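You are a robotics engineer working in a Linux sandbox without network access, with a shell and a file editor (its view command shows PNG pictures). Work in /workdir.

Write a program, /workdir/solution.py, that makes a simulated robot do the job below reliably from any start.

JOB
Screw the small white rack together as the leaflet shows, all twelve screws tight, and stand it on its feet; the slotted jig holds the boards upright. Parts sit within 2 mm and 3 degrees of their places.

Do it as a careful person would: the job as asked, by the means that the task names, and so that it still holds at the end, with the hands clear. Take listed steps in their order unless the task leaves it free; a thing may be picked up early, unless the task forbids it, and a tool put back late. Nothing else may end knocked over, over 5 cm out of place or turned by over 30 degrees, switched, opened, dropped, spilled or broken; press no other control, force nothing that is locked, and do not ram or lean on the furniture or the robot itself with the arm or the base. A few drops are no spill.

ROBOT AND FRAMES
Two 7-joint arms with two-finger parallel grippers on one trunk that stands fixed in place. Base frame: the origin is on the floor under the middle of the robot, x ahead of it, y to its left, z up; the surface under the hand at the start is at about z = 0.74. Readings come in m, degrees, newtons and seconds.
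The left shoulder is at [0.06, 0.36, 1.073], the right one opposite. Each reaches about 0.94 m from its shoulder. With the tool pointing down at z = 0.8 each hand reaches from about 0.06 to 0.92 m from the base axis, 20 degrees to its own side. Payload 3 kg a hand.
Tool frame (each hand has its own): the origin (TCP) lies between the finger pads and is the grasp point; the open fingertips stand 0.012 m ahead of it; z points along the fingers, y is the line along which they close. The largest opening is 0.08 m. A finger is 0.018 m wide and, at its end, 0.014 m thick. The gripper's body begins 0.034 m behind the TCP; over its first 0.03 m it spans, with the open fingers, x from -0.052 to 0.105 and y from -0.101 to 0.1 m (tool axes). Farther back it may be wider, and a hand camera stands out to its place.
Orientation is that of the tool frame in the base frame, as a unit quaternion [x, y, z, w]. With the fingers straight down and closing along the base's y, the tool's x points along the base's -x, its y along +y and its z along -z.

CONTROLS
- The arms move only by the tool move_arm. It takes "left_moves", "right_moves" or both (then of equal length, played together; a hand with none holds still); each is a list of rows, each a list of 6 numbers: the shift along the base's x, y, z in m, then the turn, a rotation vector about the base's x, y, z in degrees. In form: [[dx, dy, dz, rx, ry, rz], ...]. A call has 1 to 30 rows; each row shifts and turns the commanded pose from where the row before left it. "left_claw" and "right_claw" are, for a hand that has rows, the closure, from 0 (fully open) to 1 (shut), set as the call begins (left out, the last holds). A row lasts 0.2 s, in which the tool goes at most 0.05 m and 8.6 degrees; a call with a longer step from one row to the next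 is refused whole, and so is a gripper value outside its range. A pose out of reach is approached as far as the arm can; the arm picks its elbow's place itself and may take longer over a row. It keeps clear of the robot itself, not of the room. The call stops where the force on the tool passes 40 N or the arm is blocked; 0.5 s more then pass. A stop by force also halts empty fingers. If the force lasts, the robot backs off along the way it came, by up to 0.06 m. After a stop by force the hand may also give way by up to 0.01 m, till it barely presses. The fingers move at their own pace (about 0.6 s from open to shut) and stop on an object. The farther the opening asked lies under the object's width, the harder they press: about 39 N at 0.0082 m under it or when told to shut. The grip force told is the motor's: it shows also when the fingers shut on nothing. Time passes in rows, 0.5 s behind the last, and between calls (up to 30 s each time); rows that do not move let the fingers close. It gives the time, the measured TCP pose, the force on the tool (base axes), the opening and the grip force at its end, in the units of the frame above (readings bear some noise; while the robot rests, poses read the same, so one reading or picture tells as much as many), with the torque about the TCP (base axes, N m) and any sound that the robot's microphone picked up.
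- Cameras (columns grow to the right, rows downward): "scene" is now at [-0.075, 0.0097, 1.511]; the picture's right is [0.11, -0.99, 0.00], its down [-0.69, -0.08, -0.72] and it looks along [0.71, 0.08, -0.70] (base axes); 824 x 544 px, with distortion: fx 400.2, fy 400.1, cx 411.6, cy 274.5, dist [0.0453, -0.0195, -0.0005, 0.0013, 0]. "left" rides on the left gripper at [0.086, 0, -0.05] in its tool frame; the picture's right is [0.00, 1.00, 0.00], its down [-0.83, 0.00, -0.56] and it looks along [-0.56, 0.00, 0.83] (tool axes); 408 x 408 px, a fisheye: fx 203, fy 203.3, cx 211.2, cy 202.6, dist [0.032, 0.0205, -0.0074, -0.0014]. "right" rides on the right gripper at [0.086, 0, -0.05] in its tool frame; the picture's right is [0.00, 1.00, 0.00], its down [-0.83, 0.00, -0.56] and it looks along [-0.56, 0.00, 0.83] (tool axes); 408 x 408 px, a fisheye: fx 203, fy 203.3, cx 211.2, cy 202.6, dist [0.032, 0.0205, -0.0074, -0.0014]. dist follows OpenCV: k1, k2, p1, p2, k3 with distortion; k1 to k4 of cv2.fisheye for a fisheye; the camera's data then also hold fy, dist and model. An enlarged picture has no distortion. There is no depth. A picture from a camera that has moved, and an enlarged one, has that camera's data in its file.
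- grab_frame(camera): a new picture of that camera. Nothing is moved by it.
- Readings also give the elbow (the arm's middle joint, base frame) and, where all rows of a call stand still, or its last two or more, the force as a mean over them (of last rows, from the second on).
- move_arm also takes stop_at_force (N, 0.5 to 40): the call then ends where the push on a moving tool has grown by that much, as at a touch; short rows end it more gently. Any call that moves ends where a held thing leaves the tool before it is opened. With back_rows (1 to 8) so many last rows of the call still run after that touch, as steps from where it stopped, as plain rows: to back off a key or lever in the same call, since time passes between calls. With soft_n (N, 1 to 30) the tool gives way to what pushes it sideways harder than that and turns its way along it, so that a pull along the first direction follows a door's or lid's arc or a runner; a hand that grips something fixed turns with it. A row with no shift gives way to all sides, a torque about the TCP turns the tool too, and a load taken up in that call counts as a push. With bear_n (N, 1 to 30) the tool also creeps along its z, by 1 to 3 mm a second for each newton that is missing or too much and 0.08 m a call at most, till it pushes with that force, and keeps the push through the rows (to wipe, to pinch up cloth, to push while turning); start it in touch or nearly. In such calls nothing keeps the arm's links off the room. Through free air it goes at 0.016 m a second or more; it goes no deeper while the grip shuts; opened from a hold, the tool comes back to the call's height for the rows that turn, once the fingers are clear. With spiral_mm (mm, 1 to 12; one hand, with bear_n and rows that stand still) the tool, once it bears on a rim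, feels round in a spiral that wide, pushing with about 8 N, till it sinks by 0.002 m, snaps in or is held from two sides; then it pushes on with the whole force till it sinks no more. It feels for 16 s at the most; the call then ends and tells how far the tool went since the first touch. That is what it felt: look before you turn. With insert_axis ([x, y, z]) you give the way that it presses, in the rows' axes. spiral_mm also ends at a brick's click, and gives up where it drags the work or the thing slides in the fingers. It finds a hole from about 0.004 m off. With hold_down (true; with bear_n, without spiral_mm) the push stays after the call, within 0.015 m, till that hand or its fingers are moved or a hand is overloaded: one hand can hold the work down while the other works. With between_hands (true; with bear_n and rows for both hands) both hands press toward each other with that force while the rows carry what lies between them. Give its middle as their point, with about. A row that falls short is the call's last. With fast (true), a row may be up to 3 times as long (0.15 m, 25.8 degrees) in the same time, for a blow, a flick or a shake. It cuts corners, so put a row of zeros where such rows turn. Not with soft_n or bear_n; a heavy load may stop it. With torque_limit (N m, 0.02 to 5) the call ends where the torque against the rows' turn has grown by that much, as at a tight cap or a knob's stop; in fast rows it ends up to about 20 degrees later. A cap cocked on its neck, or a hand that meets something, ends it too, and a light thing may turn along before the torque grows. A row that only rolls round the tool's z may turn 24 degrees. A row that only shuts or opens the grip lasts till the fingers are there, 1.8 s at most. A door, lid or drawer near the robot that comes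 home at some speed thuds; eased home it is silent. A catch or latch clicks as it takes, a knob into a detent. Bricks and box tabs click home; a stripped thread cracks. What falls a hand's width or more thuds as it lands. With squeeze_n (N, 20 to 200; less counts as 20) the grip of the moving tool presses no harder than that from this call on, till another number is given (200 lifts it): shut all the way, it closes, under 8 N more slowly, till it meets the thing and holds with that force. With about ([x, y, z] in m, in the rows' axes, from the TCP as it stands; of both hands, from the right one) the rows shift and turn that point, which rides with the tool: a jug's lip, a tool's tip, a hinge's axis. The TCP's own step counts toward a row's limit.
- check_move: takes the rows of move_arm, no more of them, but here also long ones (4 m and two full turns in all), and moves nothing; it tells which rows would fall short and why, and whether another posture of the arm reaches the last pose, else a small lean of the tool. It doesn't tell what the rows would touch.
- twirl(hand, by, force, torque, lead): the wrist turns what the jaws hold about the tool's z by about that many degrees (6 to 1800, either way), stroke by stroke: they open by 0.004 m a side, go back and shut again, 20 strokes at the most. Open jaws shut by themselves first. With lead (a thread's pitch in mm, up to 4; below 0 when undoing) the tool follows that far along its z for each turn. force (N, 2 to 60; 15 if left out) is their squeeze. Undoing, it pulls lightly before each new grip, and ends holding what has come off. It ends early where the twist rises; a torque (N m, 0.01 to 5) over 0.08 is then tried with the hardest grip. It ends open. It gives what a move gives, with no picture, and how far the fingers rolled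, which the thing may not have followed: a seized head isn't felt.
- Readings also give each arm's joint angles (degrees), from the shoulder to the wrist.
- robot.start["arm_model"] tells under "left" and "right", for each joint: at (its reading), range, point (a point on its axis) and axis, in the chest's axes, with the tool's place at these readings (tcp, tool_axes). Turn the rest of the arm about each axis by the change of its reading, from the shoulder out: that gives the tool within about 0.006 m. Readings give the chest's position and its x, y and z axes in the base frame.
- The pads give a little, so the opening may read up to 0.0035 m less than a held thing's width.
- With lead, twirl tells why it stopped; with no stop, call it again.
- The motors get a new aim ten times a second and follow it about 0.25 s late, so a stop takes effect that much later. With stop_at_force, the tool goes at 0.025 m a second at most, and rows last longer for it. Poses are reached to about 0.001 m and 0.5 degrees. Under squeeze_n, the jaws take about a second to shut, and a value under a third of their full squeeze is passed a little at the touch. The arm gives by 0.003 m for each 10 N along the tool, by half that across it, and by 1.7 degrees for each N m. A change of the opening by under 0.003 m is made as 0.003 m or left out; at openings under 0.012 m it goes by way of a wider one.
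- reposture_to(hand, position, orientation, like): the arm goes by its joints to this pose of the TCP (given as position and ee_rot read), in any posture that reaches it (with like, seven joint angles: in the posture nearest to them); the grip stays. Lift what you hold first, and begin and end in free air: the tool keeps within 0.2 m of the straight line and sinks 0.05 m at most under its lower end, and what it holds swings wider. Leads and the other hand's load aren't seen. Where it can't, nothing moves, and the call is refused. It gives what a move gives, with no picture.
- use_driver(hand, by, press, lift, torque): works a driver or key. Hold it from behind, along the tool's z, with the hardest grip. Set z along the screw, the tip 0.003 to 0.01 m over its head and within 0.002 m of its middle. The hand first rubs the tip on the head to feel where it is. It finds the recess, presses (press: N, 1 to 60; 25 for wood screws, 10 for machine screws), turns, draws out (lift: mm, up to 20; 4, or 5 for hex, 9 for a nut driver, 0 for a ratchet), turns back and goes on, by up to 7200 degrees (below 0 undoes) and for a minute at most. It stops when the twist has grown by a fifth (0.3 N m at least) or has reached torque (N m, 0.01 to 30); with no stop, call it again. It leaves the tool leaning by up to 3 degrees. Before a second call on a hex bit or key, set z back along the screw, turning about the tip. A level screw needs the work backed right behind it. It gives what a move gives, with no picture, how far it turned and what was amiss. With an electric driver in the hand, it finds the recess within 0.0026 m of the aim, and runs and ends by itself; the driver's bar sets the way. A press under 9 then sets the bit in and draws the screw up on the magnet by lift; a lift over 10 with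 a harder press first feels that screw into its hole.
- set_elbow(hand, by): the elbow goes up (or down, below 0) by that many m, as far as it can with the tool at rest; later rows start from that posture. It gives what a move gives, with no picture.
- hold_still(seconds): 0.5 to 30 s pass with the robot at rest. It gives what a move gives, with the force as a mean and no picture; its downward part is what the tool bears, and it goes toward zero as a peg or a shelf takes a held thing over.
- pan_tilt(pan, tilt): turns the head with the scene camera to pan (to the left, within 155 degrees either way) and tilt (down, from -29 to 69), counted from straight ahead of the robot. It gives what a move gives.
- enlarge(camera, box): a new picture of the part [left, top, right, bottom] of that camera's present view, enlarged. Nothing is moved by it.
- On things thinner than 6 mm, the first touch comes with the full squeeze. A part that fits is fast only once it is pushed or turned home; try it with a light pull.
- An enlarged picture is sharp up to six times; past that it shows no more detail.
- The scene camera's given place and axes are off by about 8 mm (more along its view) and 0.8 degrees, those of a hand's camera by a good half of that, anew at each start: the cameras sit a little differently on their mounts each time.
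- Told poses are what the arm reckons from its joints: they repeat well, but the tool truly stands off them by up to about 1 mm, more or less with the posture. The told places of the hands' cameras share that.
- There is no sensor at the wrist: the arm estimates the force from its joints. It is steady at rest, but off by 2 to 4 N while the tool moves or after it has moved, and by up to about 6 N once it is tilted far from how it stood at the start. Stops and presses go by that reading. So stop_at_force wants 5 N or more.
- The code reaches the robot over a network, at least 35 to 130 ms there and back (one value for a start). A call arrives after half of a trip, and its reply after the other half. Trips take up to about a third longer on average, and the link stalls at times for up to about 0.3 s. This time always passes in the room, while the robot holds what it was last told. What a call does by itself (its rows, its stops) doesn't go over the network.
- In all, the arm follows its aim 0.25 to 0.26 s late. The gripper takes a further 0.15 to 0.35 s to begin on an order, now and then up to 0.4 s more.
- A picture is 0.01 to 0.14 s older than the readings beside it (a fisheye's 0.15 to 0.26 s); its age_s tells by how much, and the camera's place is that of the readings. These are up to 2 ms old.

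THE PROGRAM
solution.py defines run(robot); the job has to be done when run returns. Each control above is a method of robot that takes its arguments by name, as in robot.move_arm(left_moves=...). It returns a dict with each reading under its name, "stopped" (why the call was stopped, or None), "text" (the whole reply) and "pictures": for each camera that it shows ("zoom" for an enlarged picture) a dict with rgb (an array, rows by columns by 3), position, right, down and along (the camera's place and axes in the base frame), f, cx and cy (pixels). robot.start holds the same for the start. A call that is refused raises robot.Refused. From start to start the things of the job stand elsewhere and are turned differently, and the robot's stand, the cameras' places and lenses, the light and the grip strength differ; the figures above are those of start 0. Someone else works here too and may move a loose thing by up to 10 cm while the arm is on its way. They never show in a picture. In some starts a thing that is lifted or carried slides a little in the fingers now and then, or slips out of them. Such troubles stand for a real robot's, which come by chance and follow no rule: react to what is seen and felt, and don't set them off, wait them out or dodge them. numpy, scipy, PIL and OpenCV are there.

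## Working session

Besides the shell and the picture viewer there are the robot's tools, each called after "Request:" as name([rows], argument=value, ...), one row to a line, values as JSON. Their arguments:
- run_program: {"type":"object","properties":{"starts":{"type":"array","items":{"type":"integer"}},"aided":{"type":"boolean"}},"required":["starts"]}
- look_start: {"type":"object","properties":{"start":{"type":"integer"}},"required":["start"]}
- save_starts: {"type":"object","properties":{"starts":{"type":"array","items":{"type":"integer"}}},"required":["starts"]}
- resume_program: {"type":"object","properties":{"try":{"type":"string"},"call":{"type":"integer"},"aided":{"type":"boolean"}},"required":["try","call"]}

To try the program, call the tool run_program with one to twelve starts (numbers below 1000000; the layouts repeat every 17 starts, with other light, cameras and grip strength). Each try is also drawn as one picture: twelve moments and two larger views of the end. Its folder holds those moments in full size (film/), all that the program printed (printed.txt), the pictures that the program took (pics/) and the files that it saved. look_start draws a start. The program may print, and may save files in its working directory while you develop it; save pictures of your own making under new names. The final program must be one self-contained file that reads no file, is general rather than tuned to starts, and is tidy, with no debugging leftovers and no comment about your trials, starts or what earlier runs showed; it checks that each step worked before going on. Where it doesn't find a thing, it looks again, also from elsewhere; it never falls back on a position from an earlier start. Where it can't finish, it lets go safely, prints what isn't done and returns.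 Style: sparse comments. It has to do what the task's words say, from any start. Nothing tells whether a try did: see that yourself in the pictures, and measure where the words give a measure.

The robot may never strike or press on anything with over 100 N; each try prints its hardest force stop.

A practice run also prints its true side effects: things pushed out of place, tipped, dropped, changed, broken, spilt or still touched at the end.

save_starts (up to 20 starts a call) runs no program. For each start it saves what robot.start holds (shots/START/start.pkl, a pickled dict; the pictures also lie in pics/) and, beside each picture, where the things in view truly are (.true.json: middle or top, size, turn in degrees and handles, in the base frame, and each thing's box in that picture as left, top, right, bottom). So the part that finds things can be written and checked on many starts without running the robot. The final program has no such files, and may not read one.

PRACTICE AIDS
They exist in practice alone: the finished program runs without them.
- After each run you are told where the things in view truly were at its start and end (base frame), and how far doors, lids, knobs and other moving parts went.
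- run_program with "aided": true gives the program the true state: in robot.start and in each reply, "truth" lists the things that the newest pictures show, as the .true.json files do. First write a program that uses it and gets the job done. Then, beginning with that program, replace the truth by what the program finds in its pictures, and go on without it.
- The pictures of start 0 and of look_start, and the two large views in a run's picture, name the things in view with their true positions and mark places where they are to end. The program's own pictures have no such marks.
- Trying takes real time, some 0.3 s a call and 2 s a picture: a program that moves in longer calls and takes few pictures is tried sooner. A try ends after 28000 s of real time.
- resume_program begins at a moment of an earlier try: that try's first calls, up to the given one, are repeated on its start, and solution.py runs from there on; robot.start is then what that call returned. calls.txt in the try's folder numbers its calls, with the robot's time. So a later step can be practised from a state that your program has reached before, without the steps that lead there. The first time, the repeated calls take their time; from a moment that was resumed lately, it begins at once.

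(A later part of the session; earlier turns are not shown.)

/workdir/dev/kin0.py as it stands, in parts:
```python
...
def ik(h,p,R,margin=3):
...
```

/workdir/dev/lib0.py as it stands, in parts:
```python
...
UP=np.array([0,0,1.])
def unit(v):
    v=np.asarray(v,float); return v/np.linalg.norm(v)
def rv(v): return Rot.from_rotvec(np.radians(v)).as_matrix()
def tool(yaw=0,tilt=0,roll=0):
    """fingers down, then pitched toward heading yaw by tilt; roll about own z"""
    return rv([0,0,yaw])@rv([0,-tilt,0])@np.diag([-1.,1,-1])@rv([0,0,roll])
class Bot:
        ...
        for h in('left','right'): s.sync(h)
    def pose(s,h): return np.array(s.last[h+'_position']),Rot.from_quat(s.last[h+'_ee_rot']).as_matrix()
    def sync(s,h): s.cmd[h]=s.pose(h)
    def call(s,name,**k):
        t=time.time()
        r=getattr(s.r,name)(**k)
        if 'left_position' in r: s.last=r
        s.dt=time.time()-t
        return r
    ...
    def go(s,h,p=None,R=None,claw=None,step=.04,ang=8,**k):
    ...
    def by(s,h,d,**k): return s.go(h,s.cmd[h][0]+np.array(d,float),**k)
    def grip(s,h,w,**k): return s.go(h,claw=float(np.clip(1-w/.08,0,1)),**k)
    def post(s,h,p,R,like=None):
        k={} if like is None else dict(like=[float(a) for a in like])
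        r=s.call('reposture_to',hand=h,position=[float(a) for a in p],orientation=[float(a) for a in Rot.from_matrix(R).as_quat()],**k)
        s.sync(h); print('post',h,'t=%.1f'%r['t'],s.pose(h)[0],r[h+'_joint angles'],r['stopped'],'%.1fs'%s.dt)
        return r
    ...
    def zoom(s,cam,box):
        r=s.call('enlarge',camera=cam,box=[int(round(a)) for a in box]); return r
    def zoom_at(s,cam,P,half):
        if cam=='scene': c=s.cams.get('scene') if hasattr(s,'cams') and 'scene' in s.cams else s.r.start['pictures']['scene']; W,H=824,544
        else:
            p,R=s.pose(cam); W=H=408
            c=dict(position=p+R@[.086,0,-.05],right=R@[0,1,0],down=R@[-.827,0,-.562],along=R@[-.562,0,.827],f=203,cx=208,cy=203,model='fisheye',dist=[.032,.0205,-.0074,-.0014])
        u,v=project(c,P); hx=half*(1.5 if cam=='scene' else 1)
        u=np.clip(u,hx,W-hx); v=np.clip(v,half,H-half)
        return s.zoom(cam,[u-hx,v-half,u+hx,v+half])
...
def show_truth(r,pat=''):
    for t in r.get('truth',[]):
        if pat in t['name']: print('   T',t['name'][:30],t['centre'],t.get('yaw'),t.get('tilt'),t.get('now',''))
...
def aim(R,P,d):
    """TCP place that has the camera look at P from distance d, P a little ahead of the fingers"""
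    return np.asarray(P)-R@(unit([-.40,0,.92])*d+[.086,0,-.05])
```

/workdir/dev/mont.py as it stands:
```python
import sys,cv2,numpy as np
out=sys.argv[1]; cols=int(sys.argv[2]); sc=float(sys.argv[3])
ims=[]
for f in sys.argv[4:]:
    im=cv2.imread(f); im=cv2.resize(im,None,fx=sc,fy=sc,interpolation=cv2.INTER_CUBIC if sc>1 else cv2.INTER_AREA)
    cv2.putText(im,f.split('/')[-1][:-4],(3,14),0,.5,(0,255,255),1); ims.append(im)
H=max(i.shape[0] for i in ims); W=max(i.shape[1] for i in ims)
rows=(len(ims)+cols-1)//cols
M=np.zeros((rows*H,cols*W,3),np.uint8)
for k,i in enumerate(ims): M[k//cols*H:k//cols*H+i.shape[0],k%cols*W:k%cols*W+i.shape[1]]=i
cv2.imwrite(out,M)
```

Request:
run_program(starts=[0])

```text
start 0: the program ran to its end; ended at 51 s after 49 calls; force stops 0; side effects: none; picture: runs/008_start0/film.png
truly, at the start (base frame, m): small ladder frame middle [0.645, 0.1, 0.747], turned -90.0 degrees; small shelf board middle [0.732, 0.559, 0.795], turned 3.0 degrees; small shelf board middle [0.735, 0.509, 0.795], turned 3.0 degrees; small shelf board middle [0.738, 0.459, 0.795], turned 3.0 degrees; small ladder frame middle [0.725, 0.346, 0.765], turned 174.0 degrees; electric cross screwdriver middle [0.822, -0.156, 0.901], turned -90.0 degrees; cross screwdriver middle [0.824, -0.245, 0.843], turned -90.0 degrees; way bar (green end pushed in: it drives in; red: o middle [0.817, -0.156, 0.85], slid to 0.005 (shut -0.005, open 0.005); screw holder middle [0.73, -0.2, 0.775], turned -90.0 degrees; electric cross screwdriver shaft middle [0.823, -0.155, 0.797], turned to -0.1 degrees (shut 0.0, open 360.0); shelf board insert middle [0.74, 0.434, 0.755], turned -87.0 degrees; slotted jig middle [0.81, 0.103, 0.76], turned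 -85.0 degrees
truly, at the end (base frame, m): small ladder frame middle [0.645, 0.1, 0.747], turned -90.0 degrees; small shelf board middle [0.732, 0.559, 0.795], turned 3.0 degrees; small shelf board middle [0.735, 0.509, 0.795], turned 3.0 degrees; small shelf board middle [0.738, 0.459, 0.795], turned 3.0 degrees; small ladder frame middle [0.725, 0.346, 0.765], turned 174.0 degrees; shelf board insert middle [0.74, 0.434, 0.755], turned -87.0 degrees; desk fan middle [0.3, -0.765, 1.149], turned -180.0 degrees; cross screwdriver middle [0.824, -0.245, 0.843], turned -90.0 degrees; electric cross screwdriver middle [0.822, -0.156, 0.901], turned -90.0 degrees
truly, parts that move: way bar (green end pushed in: it drives in; red: o slides from -5 (shut) to 5 (open) mm: 5 at the start, 5 to 5 on the way, 5 at the end; electric cross screwdriver shaft turns from 0 (shut) to 360 (open) degrees: -0.1 at the start, -0.1 to -0.1 on the way, -0.1 at the end
-5.9, 135.1, -0.5, 49.3, -4.4] None 1.3s []
left t=10.8 aim [0.706  0.121  0.8323] err [-0.3039  0.3    -0.9845] F [-1.6, 1.9, -0.7] w 0.08 0.0 q [14.4, 59.6, 6.3, 58.7, 2.4, 85.8, 18.0] None 1.4s []
left t=12.7 aim [0.678  0.121  0.8323] err [-0.2039  0.4    -0.4845] F [-0.1, 1.0, -0.5] w 0.08 0.2 q [14.3, 52.3, 6.7, 72.1, 2.9, 79.6, 18.3] None 0.5s []
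left t=15.5 aim [0.6221 0.121  0.8531] err [ 0.0307  0.1    -0.1173] F [0.1, -0.5, -0.3] w 0.08 0.1 q [23.2, 26.0, -0.2, 120.9, -9.1, 24.0, 31.4] None 1.0s []
left t=18.2 aim [ 0.6726 -0.03    0.8843] err [-0.6582  0.7304 -0.101 ] F [-0.5, 1.0, -0.4] w 0.08 0.1 q [26.0, 51.1, 9.3, 66.9, -5.3, 72.5, 14.4] None 1.0s []
left t=21.2 aim [0.6965 0.23   0.8772] err [-0.8078  0.1    -0.0289] F [-0.8, 0.9, 0.2] w 0.08 0.1 q [7.9, 42.1, 3.4, 82.6, 1.5, 74.9, 10.3] None 1.1s []
left t=24.1 aim [0.7513 0.1134 0.9496] err [-0.3925  0.1483  0.5819] F [-0.4, -0.3, -0.3] w 0.08 0.0 q [16.9, 32.8, 3.5, 94.5, -7.1, 38.2, 14.5] None 1.0s []
left t=26.4 aim [0.8005 0.1055 0.887 ] err [-0.4208  0.4601  0.7918] F [-0.2, -0.5, 0.6] w 0.08 0.0 q [15.6, 47.1, 4.5, 79.7, -7.2, 38.5, 8.5] None 0.7s []
left t=29.2 aim [0.8098 0.1034 0.8875] err [-0.6751 -0.1896  0.2437] F [-0.1, -0.8, -0.2] w 0.08 0.1 q [6.2, 54.6, 17.9, 66.2, -9.3, 53.5, -39.1] None 1.1s []
left t=32.5 aim [0.6 0.3 1. ] err [-0.3  0.1 -0.4] F [0.1, -0.8, 0.2] w 0.08 0.1 q [-1.1, 3.8, 7.4, 125.0, -0.2, 51.0, 6.5] None 1.3s []
left t=34.2 aim [0.7527 0.346  0.9489] err [ 0.0442  0.7    -0.3198] F [-0.8, 0.8, 0.0] w 0.08 0.0 q [-2.3, 38.8, 4.7, 78.2, -2.9, 73.1, 2.5] None 1.3s []
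left t=37.8 aim [0.6 0.5 1. ] err [ 0.8 -0.8  0.1] F [-0.7, 1.3, 0.2] w 0.08 0.0 q [-14.3, 6.2, -0.1, 121.8, -0.1, 51.7, -14.4] None 1.4s []
left t=40.1 aim [0.7597 0.509  0.9897] err [-1.1584  0.7     0.9515] F [-0.4, 0.8, 0.0] w 0.08 0.1 q [-11.6, 41.5, 0.1, 67.2, -2.1, 80.7, -11.0] None 1.9s []
left t=44.2 aim [0.5871 0.509  0.9026] err [ 0.4732 -1.2     0.1512] F [0.2, -1.1, 0.1] w 0.08 0.1 q [-68.0, 23.7, 59.9, 141.6, 51.2, -14.2, -70.5] None 1.8s []
left t=47.0 aim [0.6042 0.509  0.9172] err [-0.9793  0.8    -0.0984] F [-0.1, -2.5, 1.7] w 0.08 0.0 q [-61.0, 19.5, 53.0, 139.0, 52.7, -9.3, -69.1] None 1.0s []
left t=49.8 aim [0.6 0.5 1. ] err [-1.1  0.7  0.8] F [0.0, 0.6, -0.3] w 0.08 0.0 q [-21.3, 6.0, 6.9, 122.0, -1.3, 51.8, -13.5] None 1.1s []
right t=51.0 aim [ 0.5 -0.4  1.1] err [ 0.  -0.6 -0.6] F [1.6, -1.2, -1.7] w 0.08 0.1 q [0.7, -19.7, -5.5, 135.3, -2.0, 64.3, -3.4] None 1.2s []
```

```bash
cd /workdir; python3 dev/mont.py /tmp/m.png 4 1 $(ls runs/008_start0/pics/*zoom.png | head -14)
```

```text
(no output)
```

View /tmp/m.png

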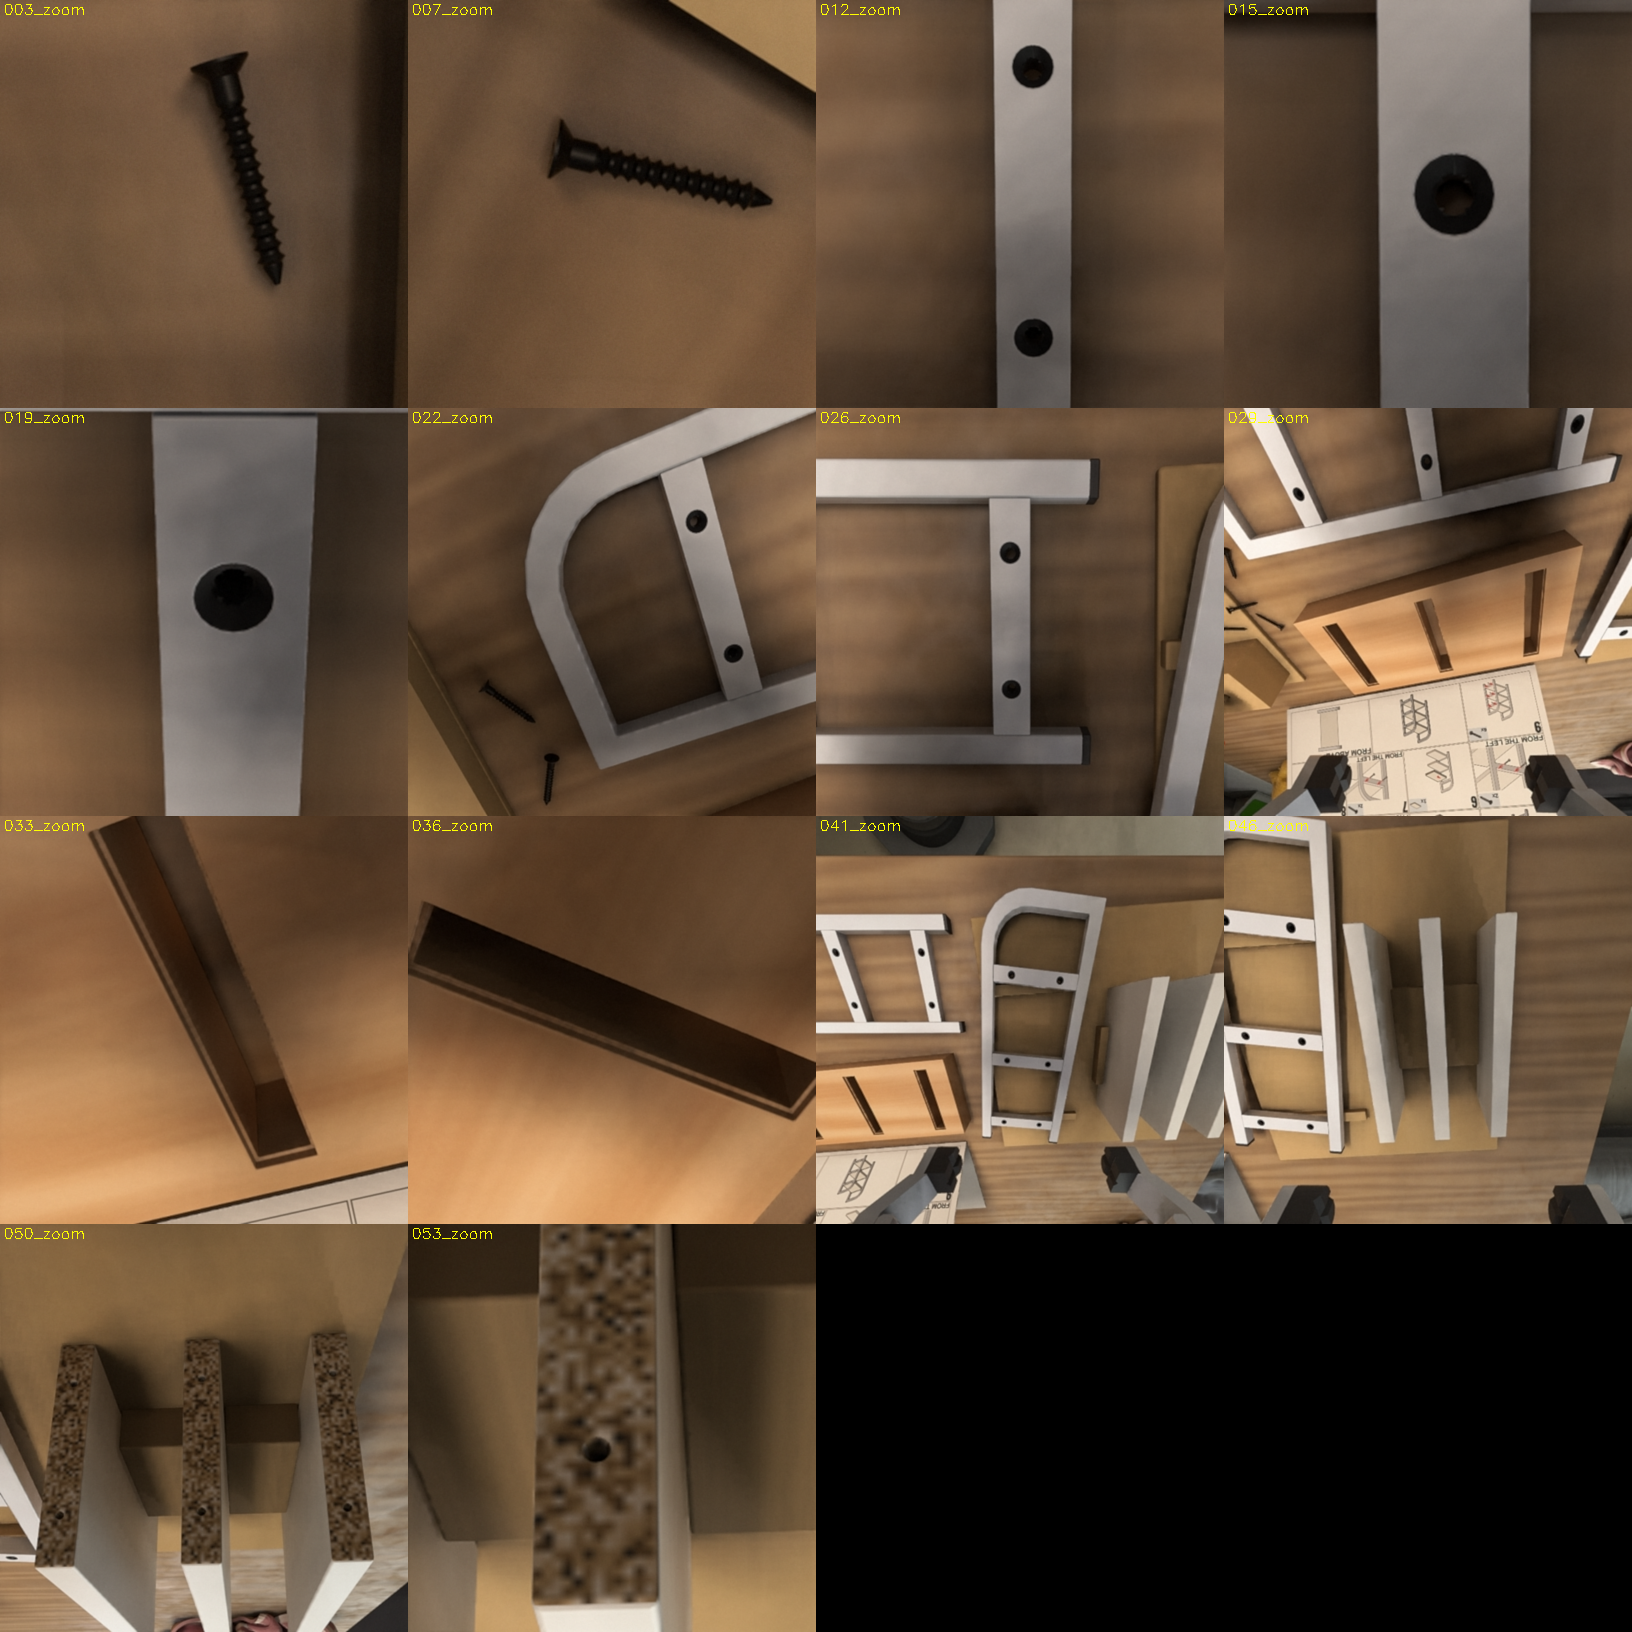

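```bash
cd /workdir; cat > dev/view0.py <<'EOF'
C0=Rot.from_matrix(np.array([[0,-.827,-.5622],[1,0,0],[0,-.5622,.827]])).as_matrix()
MOUNT=np.array([.0862,0,-.0505])
HE0={'left':(np.array([.62,-1.29,-3.0])/1000,np.radians([.02,.03,-.18])),'right':(np.array([-5.8,-3.7,1.0])/1000,np.radians([.1,-.1,-.3]))}
class V:
    def __init__(s,z,h=None):
        s.im=z['rgb']; s.f=z['f']; s.c=np.array([z['cx'],z['cy']])
        s.R=Rot.from_matrix(np.c_[z['right'],z['down'],z['along']]).as_matrix(); s.p=np.array(z['position'])
        if h:
            s.Rt=s.R@C0.T; s.pt=s.p-s.Rt@MOUNT
            s.R=s.Rt@Rot.from_rotvec(HE0[h][1]).as_matrix()@C0; s.p=s.p+s.Rt@HE0[h][0]
    def px(s,P):
        d=(np.asarray(P)-s.p)@s.R; return s.c+s.f*d[...,:2]/d[...,2:]
    def hit(s,uv,z):
        d=s.R@np.r_[(np.asarray(uv)-s.c)/s.f,1]; return s.p+d*(z-s.p[2])/d[2]
    def rect(s,O,ex,ey,nx,ny,res):
        i,j=np.mgrid[-ny:ny+1,-nx:nx+1]*res
        U=s.px(np.asarray(O)+j[...,None]*np.asarray(ex)+i[...,None]*np.asarray(ey)).astype(np.float32)
        return cv2.remap(s.im,U[...,0],U[...,1],cv2.INTER_CUBIC)
def ruler(im,res,every):
    im=np.ascontiguousarray(im[:,:,::-1]); H,W=im.shape[:2]; cy,cx=H//2,W//2
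    for k in range(-100,101):
        x=int(round(cx+k*every/res)); y=int(round(cy+k*every/res))
        cv2.line(im,(x,0),(x,8),(0,255,255)); cv2.line(im,(0,y),(8,y),(0,255,255))
        if k%2==0:
            cv2.putText(im,'%g'%round(k*every*1000,1),(x-8,20),0,.35,(0,255,255)); cv2.putText(im,'%g'%round(k*every*1000,1),(10,y+4),0,.35,(0,255,255))
        for m in range(-100,101): cv2.circle(im,(x,int(round(cy+m*every/res))),0,(0,255,0))
    return im
EOF
cat > /tmp/a.py <<'EOF'
exec(open('/workdir/dev/lib0.py').read()+open('/workdir/dev/view0.py').read())
L=[V(z,h) for h,z in pickle.load(open('runs/008_start0/log.pkl','rb'))]
L7=[V(z,h) for h,_,z,_ in pickle.load(open('runs/007_start0/log.pkl','rb'))[0]]
ex,ey=[0,-1,0],[-1,0,0]
a=ruler(L7[13].rect([.645,.121,.754],ex,ey,760,300,.00025),.00025,.01)
R=rv([0,0,5]); b=ruler(L[7].rect([.81,.103,.78],R@ex,R@ey,760,300,.00025),.00025,.01)
c=ruler(L7[1].rect([.659,-.2,.768],ex,ey,380,300,.0003),.0003,.01)
for k,(u,w) in enumerate([((219,60),(277,285)),((556-408,149),(773-408,202))]):
    print(L[k].hit(u,.744),L[k].hit(w,.742))
H=L[0].hit((219,60),.744); T=L[0].hit((277,285),.742); d=unit(T-H)
e=ruler(L[0].rect((H+T)/2,d,np.cross(d,UP),379,300,.00005),.00005,.001)
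cv2.imwrite('/tmp/m.png',np.vstack([a,b,np.hstack([c,e,e[:,:1]])]))
EOF
python3 /tmp/a.py
```

```text
[ 0.6529 -0.3144  0.744 ] [ 0.6818 -0.3063  0.742 ]
[ 0.6533 -0.3149  0.744 ] [ 0.6819 -0.3066  0.742 ]
```

View /tmp/m.png

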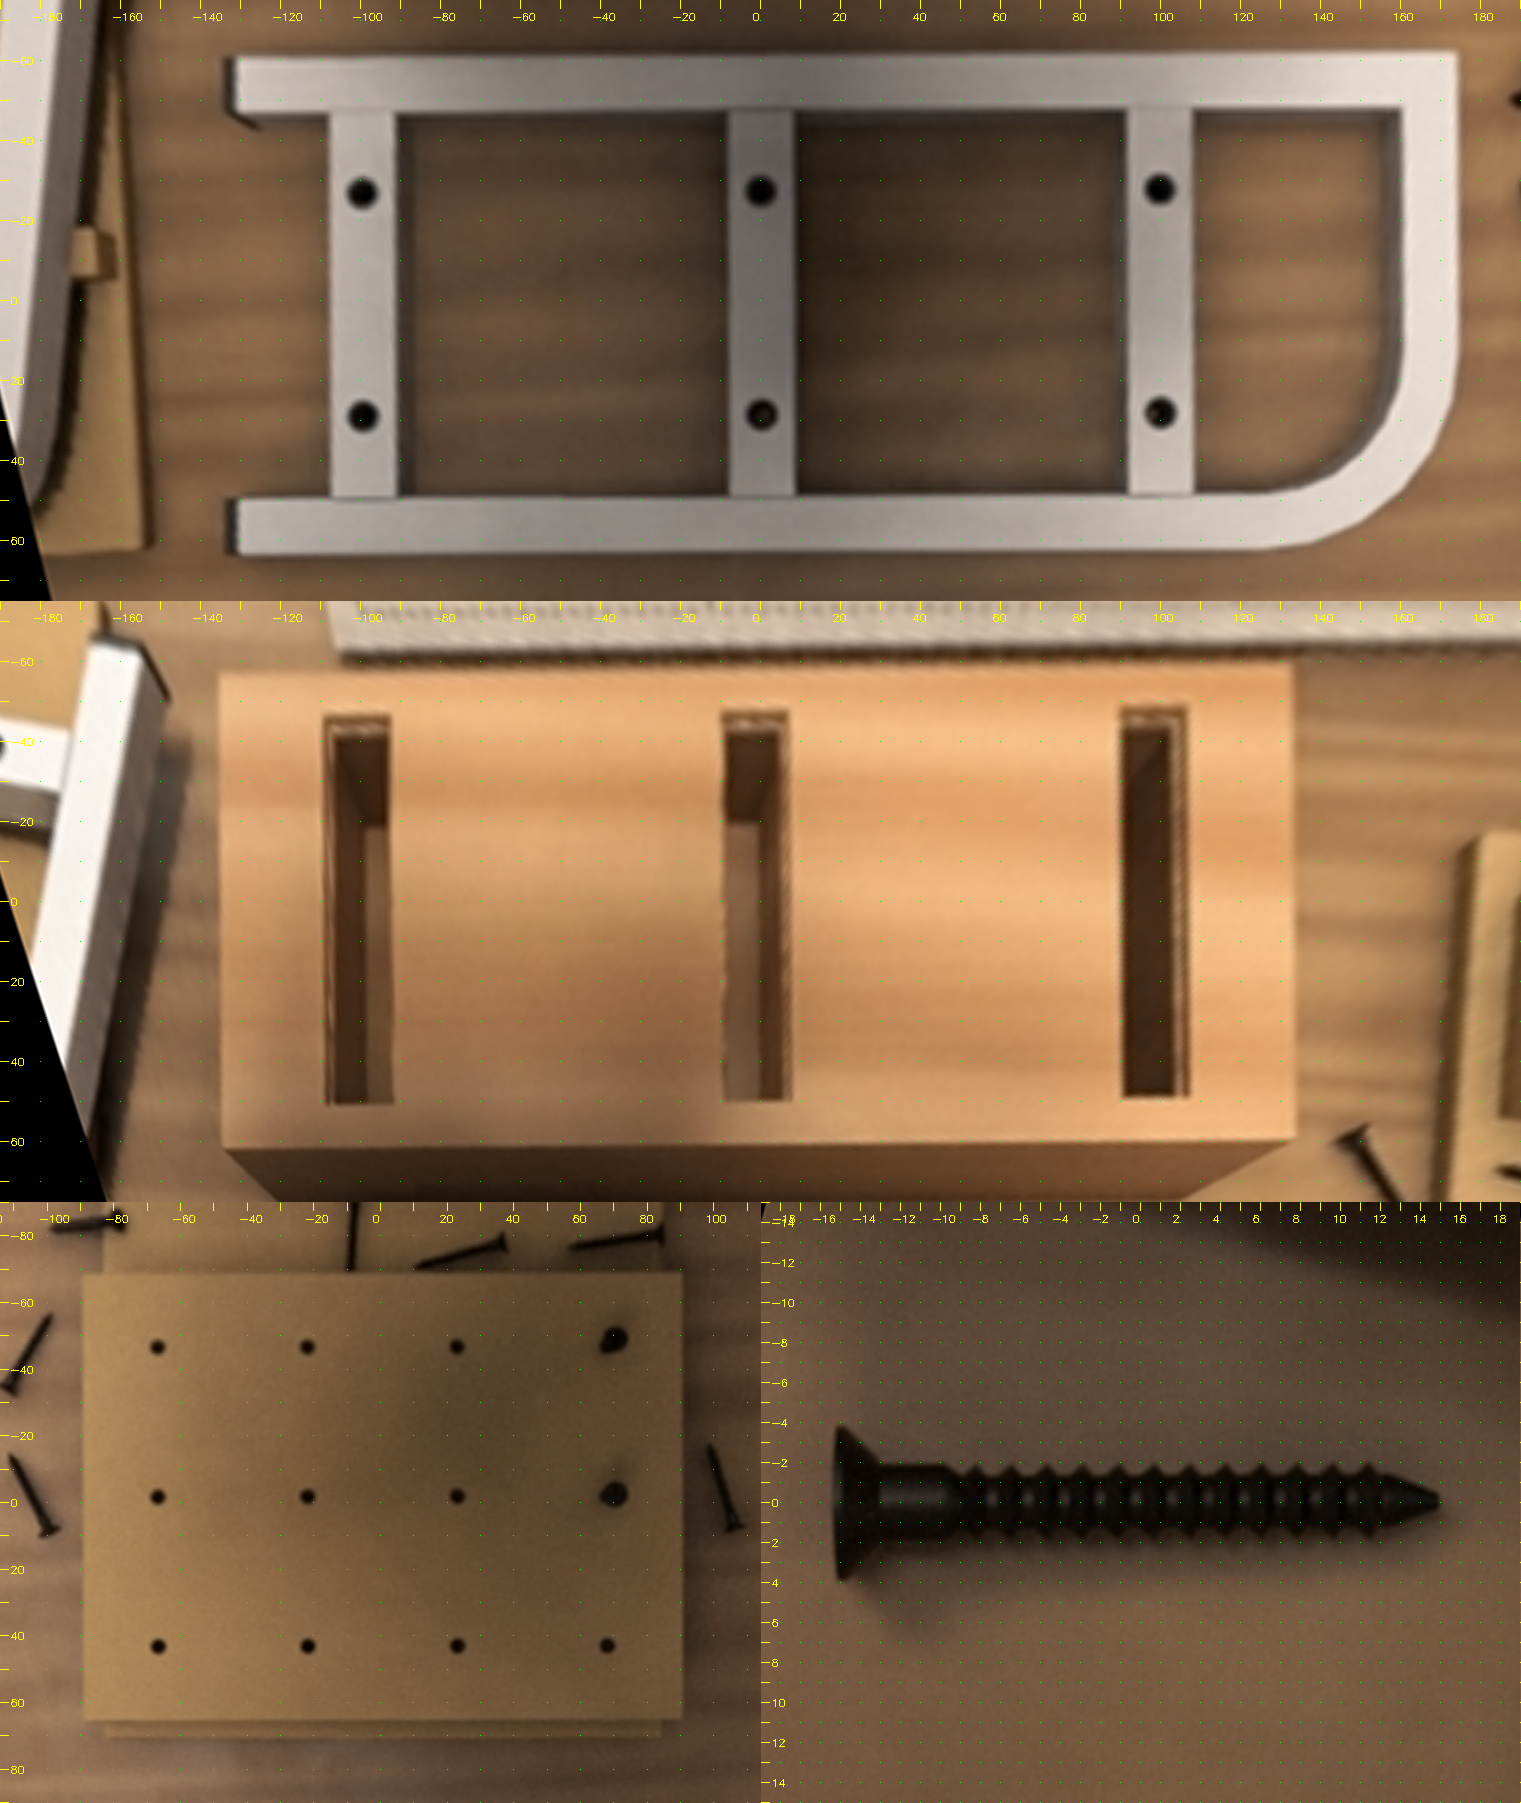

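```bash
cd /workdir/dev; cat > x.sh <<'EOF'
#!/bin/bash
cat /workdir/dev/lib0.py /workdir/dev/kin0.py /workdir/dev/view0.py /workdir/dev/more0.py - > /workdir/solution.py
EOF
cat > more0.py <<'EOF'
def tcp(b,h):
    z=b.zoom(h,[170,230,250,310])['pictures']['zoom']; v=V(z,h); return v.pt,v.Rt
def fine(b,h,p,R=None,n=2):
    for k in range(n):
        b.call('hold_still',seconds=.5)
        q,Q=tcp(b,h); e=np.asarray(p)-q
        w=Rot.from_matrix(R@Q.T).as_rotvec(degrees=True) if R is not None else np.zeros(3)
        print('  fine err',e*1000,w)
        if k==n-1 or (abs(e).max()<.0002 and abs(w).max()<.15): break
        b.call('move_arm',**{h+'_moves':[[float(a) for a in np.r_[e,w]]]}); b.cmd[h]=(b.cmd[h][0]+e,rv(w)@b.cmd[h][1])
def best(h,p,R,ref,w=(1,1,1,1,1,1,1)):
    Q=ik(h,np.array(p),R,6); return Q[(((Q-ref)*w)**2).sum(1).argmin()]
EOF
./x.sh <<'EOF'
def run(robot):
    b=Bot(robot)
    H=np.array([.6531,-.3147,.744]); T=np.array([.6818,-.3064,.742]); d=unit((T-H)*[1,1,0])
    R=tool(np.degrees(np.arctan2(d[1],d[0])),22)
    c=H+d*.006; c[2]=.7405; p=c-R@[.009,0,.012]
    b.go('right',p+[0,0,.10],R,claw=1-.014/.08)
    b.go('right',p+[0,0,.01]); fine(b,'right',p+[0,0,.01],R,3)
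    b.zoom_at('right',c,34)
    b.by('right',[0,0,-.008],step=.004); fine(b,'right',p+[0,0,.002],R,1)
    for k in range(6):
        b.by('right',[0,0,-.0007]); r=b.call('hold_still',seconds=.5); q=tcp(b,'right')[0]; print('   z',(q-p)*1000,r['right_ft_force'])
    b.by('right',[0,0,.0015]); print('   z',(tcp(b,'right')[0]-p)*1000)
    b.zoom_at('right',c,34)
    b.grip('right',0); b.zoom_at('right',c,34)
    b.by('right',[0,0,.03],step=.01); b.zoom_at('right',c+[0,0,.03],34)
    b.go('right',[.6,-.3,.95])
    P=np.array([.64,-.05,.95]); Rp=tool(15,68,180)
    b.post('right',P,Rp,best('right',P,Rp,[10,30,10,115,-140,35,-25]))
    b.zoom_at('right',P+Rp@[0,0,.012],34)
    Rl=tool(-75,40); b.go('left',aim(Rl,P,.2),Rl)
    b.zoom_at('left',P,34); b.zoom_at('left',P+[-.05,0,0],100); r=b.zoom_at('scene',P,45); show_truth(r,'black')
EOF
```

```text
(no output)
```

Request:
run_program(starts=[0], aided=true)

```text
start 0: the program ran to its end; ended at 35 s after 46 calls; force stops 1, the hardest at 50 N; side effects: dr wood1 is still touched; picture: runs/009_start0/film.png
truly, at the start (base frame, m): small ladder frame middle [0.645, 0.1, 0.747], turned -90.0 degrees; small shelf board middle [0.732, 0.559, 0.795], turned 3.0 degrees; small shelf board middle [0.735, 0.509, 0.795], turned 3.0 degrees; small shelf board middle [0.738, 0.459, 0.795], turned 3.0 degrees; small ladder frame middle [0.725, 0.346, 0.765], turned 174.0 degrees; electric cross screwdriver middle [0.822, -0.156, 0.901], turned -90.0 degrees; cross screwdriver middle [0.824, -0.245, 0.843], turned -90.0 degrees; way bar (green end pushed in: it drives in; red: o middle [0.817, -0.156, 0.85], slid to 0.005 (shut -0.005, open 0.005); screw holder middle [0.73, -0.2, 0.775], turned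 -90.0 degrees; electric cross screwdriver shaft middle [0.823, -0.155, 0.797], turned to -0.1 degrees (shut 0.0, open 360.0); shelf board insert middle [0.74, 0.434, 0.755], turned -87.0 degrees; slotted jig middle [0.81, 0.103, 0.76], turned -85.0 degrees
truly, at the end (base frame, m): small ladder frame middle [0.645, 0.1, 0.747], turned -90.0 degrees; small shelf board middle [0.732, 0.559, 0.795], turned 3.0 degrees; small shelf board middle [0.735, 0.509, 0.795], turned 3.0 degrees; small shelf board middle [0.738, 0.459, 0.795], turned 3.0 degrees; small ladder frame middle [0.725, 0.346, 0.765], turned 174.0 degrees; black screw middle [0.652, -0.047, 0.946], turned -170.0 degrees; black screw middle [0.74, -0.223, 0.751], turned 28.0 degrees; black screw middle [0.775, -0.239, 0.751], turned -142.0 degrees; black screw middle [0.773, -0.133, 0.751], turned 1.0 degrees; black screw middle [0.711, -0.084, 0.743], turned -89.0 degrees; black screw middle [0.661, -0.265, 0.763], turned -90.0 degrees; black screw middle [0.751, -0.102, 0.747], turned 125.0 degrees; black screw middle [0.744, -0.272, 0.751], turned 21.0 degrees; black screw middle [0.745, -0.189, 0.751], turned 100.0 degrees; black screw middle [0.706, -0.265, 0.763], turned -90.0 degrees; electric cross screwdriver middle [0.826, -0.155, 0.901], turned -90.0 degrees
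truly, parts that move: way bar (green end pushed in: it drives in; red: o slides from -5 (shut) to 5 (open) mm: 5 at the start, 5 to 5 on the way, 5 at the end; electric cross screwdriver shaft turns from 0 (shut) to 360 (open) degrees: -0.1 at the start, -0.1 to -0.1 on the way, -0.1 at the end
0.6619 -0.312   0.7556] err [ 0.7526 -0.7321  2.2667] F [-0.7, -6.5, 6.0] w 0.0143 0.1 q [-5.4, 39.8, 9.7, 125.1, 4.6, -5.9, -19.7] None 4.2s []
  fine err [-0.4078  0.4326 -0.6737] [-0.104   0.1528  0.1699]
right t=11.2 aim [ 0.6619 -0.312   0.7549] err [ 0.8526 -0.9321  1.8667] F [-1.0, -5.8, 5.6] w 0.0143 0.0 q [-5.5, 39.9, 9.8, 125.0, 4.6, -5.9, -19.7] None 3.0s []
   z [ 0.7877 -0.8677  2.0638] [-0.7, -5.8, 5.5]
right t=13.1 aim [ 0.6619 -0.312   0.7542] err [ 0.8526 -0.8321  2.4667] F [-1.6, -7.1, 6.7] w 0.0141 0.1 q [-5.7, 40.0, 9.9, 125.0, 4.6, -5.9, -19.8] None 3.1s []
   z [ 0.7995 -0.8637  1.8506] [-1.4, -7.1, 6.3]
right t=15.0 aim [ 0.6619 -0.312   0.7535] err [ 0.9526 -0.8321  2.8667] F [-1.8, -7.4, 7.9] w 0.0141 0.0 q [-5.9, 40.0, 10.1, 124.9, 4.5, -6.0, -19.8] None 2.8s []
   z [ 0.8955 -0.8738  1.398 ] [-2.0, -7.4, 8.2]
right t=16.9 aim [ 0.6619 -0.312   0.7528] err [ 0.8526 -1.0321  3.3667] F [-1.6, -7.4, 7.4] w 0.0141 0.0 q [-5.9, 40.1, 10.1, 124.9, 4.5, -6.1, -19.8] None 3.0s []
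   z [ 0.8961 -0.9879  1.0748] [-1.3, -7.4, 6.7]
right t=18.7 aim [ 0.6619 -0.312   0.7521] err [ 0.9526 -1.1321  3.6667] F [-2.2, -7.3, 8.3] w 0.0141 0.1 q [-6.0, 40.2, 10.1, 124.9, 4.5, -6.1, -19.9] None 2.9s []
   z [ 0.9854 -0.9442  0.9877] [-2.0, -7.3, 7.8]
right t=20.6 aim [ 0.6619 -0.312   0.7514] err [ 1.3526 -1.4321  3.9667] F [-2.0, -7.8, 9.1] w 0.0141 0.1 q [-6.1, 40.3, 10.2, 124.8, 4.4, -6.2, -19.9] None 2.9s []
   z [ 1.2081 -1.3622  0.207 ] [-2.0, -7.8, 8.8]
right t=22.5 aim [ 0.6633 -0.3134  0.7569] err [ 0.   0.  -1.9] F [-1.6, -7.2, 6.4] w 0.0141 0.1 q [-5.9, 40.3, 10.1, 124.8, 4.4, -6.1, -19.9] None 3.0s []
   z [ 1.1871 -1.3843  0.1209]
right t=23.8 aim [ 0.6633 -0.3134  0.7569] err [ 0.2  2.8 -2. ] F [0.0, -3.6, 6.0] w 0.0023 38.3 q [-5.4, 40.4, 9.9, 124.7, 4.5, -6.3, -19.7] None 2.7s []
right t=25.2 aim [ 0.6633 -0.3134  0.7869] err [-0.5  2.1 -4. ] F [-0.3, -1.6, -0.8] w 0.0023 39.3 q [-5.8, 35.9, 10.3, 126.7, 4.7, -3.6, -19.3] None 1.1s []
right t=26.8 aim [ 0.6  -0.3   0.95] err [-1.1  0.1 -0.4] F [1.1, -1.8, 0.0] w 0.0023 38.8 q [-11.7, 3.8, 18.7, 142.5, 11.7, 12.2, -20.0] None 1.2s []
post right t=31.7 [ 0.6402 -0.0503  0.9498] [14.6, 20.0, 14.8, 120.8, -151.3, 32.0, -24.6] None 4.2s
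left t=34.5 aim [0.619  0.0282 1.0562] err [-0.6446 -0.6066 -0.4216] F [-1.5, 0.6, -0.8] w 0.08 0.2 q [18.2, 9.5, 9.3, 117.0, 51.0, 35.9, -86.1] None 2.1s []
   T black screw [0.652, -0.047, 0.946] -170.0 4 
   T black screw [0.711, -0.084, 0.743] -89.0 86
```

```bash
cd /workdir; cut -c1-200 runs/009_start0/printed.txt | head -24;  python3 - <<'EOF'
import glob,json,os
fs=sorted(glob.glob('runs/009_start0/pics/*zoom.json'))
k=[f[:-4]+'png' for f in fs if not 900<json.load(open(f))['f']<1000]
os.system('python3 dev/mont.py /tmp/m.png 4 1 '+' '.join(k[:-1])); print(k)
EOF
```

```text
right t=1.7 aim [ 0.6626 -0.312   0.855 ] err [ 0.2383 -0.3363  0.2023] F [-0.7, -1.5, 2.2] w 0.0146 0.0 q [-5.7, 24.9, 10.3, 129.6, 5.7, 4.6, -19.0] None 1.0s []
right t=3.1 aim [ 0.6626 -0.312   0.765 ] err [ 0.9383 -1.5363 10.7023] F [-1.0, -2.8, 2.5] w 0.0144 0.2 q [-5.1, 36.9, 9.4, 126.0, 4.7, -3.6, -19.6] stopped in row 3 (right hand): the force on the to
  fine err [ -1.6069   1.1651 -11.0536] [ 0.3101 -0.1015 -0.1155]
  fine err [ 0.0543  0.367  -1.0131] [ 0.0495 -0.1411 -0.0136]
  fine err [-0.3475  0.3516 -0.5534] [ 0.0597 -0.1139 -0.0245]
right t=9.4 aim [ 0.6619 -0.312   0.7556] err [ 0.7526 -0.7321  2.2667] F [-0.7, -6.5, 6.0] w 0.0143 0.1 q [-5.4, 39.8, 9.7, 125.1, 4.6, -5.9, -19.7] None 4.2s []
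  fine err [-0.4078  0.4326 -0.6737] [-0.104   0.1528  0.1699]
right t=11.2 aim [ 0.6619 -0.312   0.7549] err [ 0.8526 -0.9321  1.8667] F [-1.0, -5.8, 5.6] w 0.0143 0.0 q [-5.5, 39.9, 9.8, 125.0, 4.6, -5.9, -19.7] None 3.0s []
   z [ 0.7877 -0.8677  2.0638] [-0.7, -5.8, 5.5]
right t=13.1 aim [ 0.6619 -0.312   0.7542] err [ 0.8526 -0.8321  2.4667] F [-1.6, -7.1, 6.7] w 0.0141 0.1 q [-5.7, 40.0, 9.9, 125.0, 4.6, -5.9, -19.8] None 3.1s []
   z [ 0.7995 -0.8637  1.8506] [-1.4, -7.1, 6.3]
right t=15.0 aim [ 0.6619 -0.312   0.7535] err [ 0.9526 -0.8321  2.8667] F [-1.8, -7.4, 7.9] w 0.0141 0.0 q [-5.9, 40.0, 10.1, 124.9, 4.5, -6.0, -19.8] None 2.8s []
   z [ 0.8955 -0.8738  1.398 ] [-2.0, -7.4, 8.2]
right t=16.9 aim [ 0.6619 -0.312   0.7528] err [ 0.8526 -1.0321  3.3667] F [-1.6, -7.4, 7.4] w 0.0141 0.0 q [-5.9, 40.1, 10.1, 124.9, 4.5, -6.1, -19.8] None 3.0s []
   z [ 0.8961 -0.9879  1.0748] [-1.3, -7.4, 6.7]
right t=18.7 aim [ 0.6619 -0.312   0.7521] err [ 0.9526 -1.1321  3.6667] F [-2.2, -7.3, 8.3] w 0.0141 0.1 q [-6.0, 40.2, 10.1, 124.9, 4.5, -6.1, -19.9] None 2.9s []
   z [ 0.9854 -0.9442  0.9877] [-2.0, -7.3, 7.8]
right t=20.6 aim [ 0.6619 -0.312   0.7514] err [ 1.3526 -1.4321  3.9667] F [-2.0, -7.8, 9.1] w 0.0141 0.1 q [-6.1, 40.3, 10.2, 124.8, 4.4, -6.2, -19.9] None 2.9s []
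   z [ 1.2081 -1.3622  0.207 ] [-2.0, -7.8, 8.8]
right t=22.5 aim [ 0.6633 -0.3134  0.7569] err [ 0.   0.  -1.9] F [-1.6, -7.2, 6.4] w 0.0141 0.1 q [-5.9, 40.3, 10.1, 124.8, 4.4, -6.1, -19.9] None 3.0s []
   z [ 1.1871 -1.3843  0.1209]
right t=23.8 aim [ 0.6633 -0.3134  0.7569] err [ 0.2  2.8 -2. ] F [0.0, -3.6, 6.0] w 0.0023 38.3 q [-5.4, 40.4, 9.9, 124.7, 4.5, -6.3, -19.7] None 2.7s []
right t=25.2 aim [ 0.6633 -0.3134  0.7869] err [-0.5  2.1 -4. ] F [-0.3, -1.6, -0.8] w 0.0023 39.3 q [-5.8, 35.9, 10.3, 126.7, 4.7, -3.6, -19.3] None 1.1s []
right t=26.8 aim [ 0.6  -0.3   0.95] err [-1.1  0.1 -0.4] F [1.1, -1.8, 0.0] w 0.0023 38.8 q [-11.7, 3.8, 18.7, 142.5, 11.7, 12.2, -20.0] None 1.2s []
['runs/009_start0/pics/012_zoom.png', 'runs/009_start0/pics/039_zoom.png', 'runs/009_start0/pics/041_zoom.png', 'runs/009_start0/pics/043_zoom.png', 'runs/009_start0/pics/047_zoom.png', 'runs/009_start0/pics/050_zoom.png', 'runs/009_start0/pics/051_zoom.png', 'runs/009_start0/pics/052_zoom.png']
```

```bash
cd /workdir; sed -n 2p runs/009_start0/printed.txt; python3 dev/mont.py /tmp/m.png 4 1 runs/009_start0/pics/{012,039,041,043,047,050,051}_zoom.png
```

```text
right t=3.1 aim [ 0.6626 -0.312   0.765 ] err [ 0.9383 -1.5363 10.7023] F [-1.0, -2.8, 2.5] w 0.0144 0.2 q [-5.1, 36.9, 9.4, 126.0, 4.7, -3.6, -19.6] stopped in row 3 (right hand): the force on the tool passed its limit at 50 N (the readings are from after the stop); the commanded pose is now the measured one 2.0s []
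```

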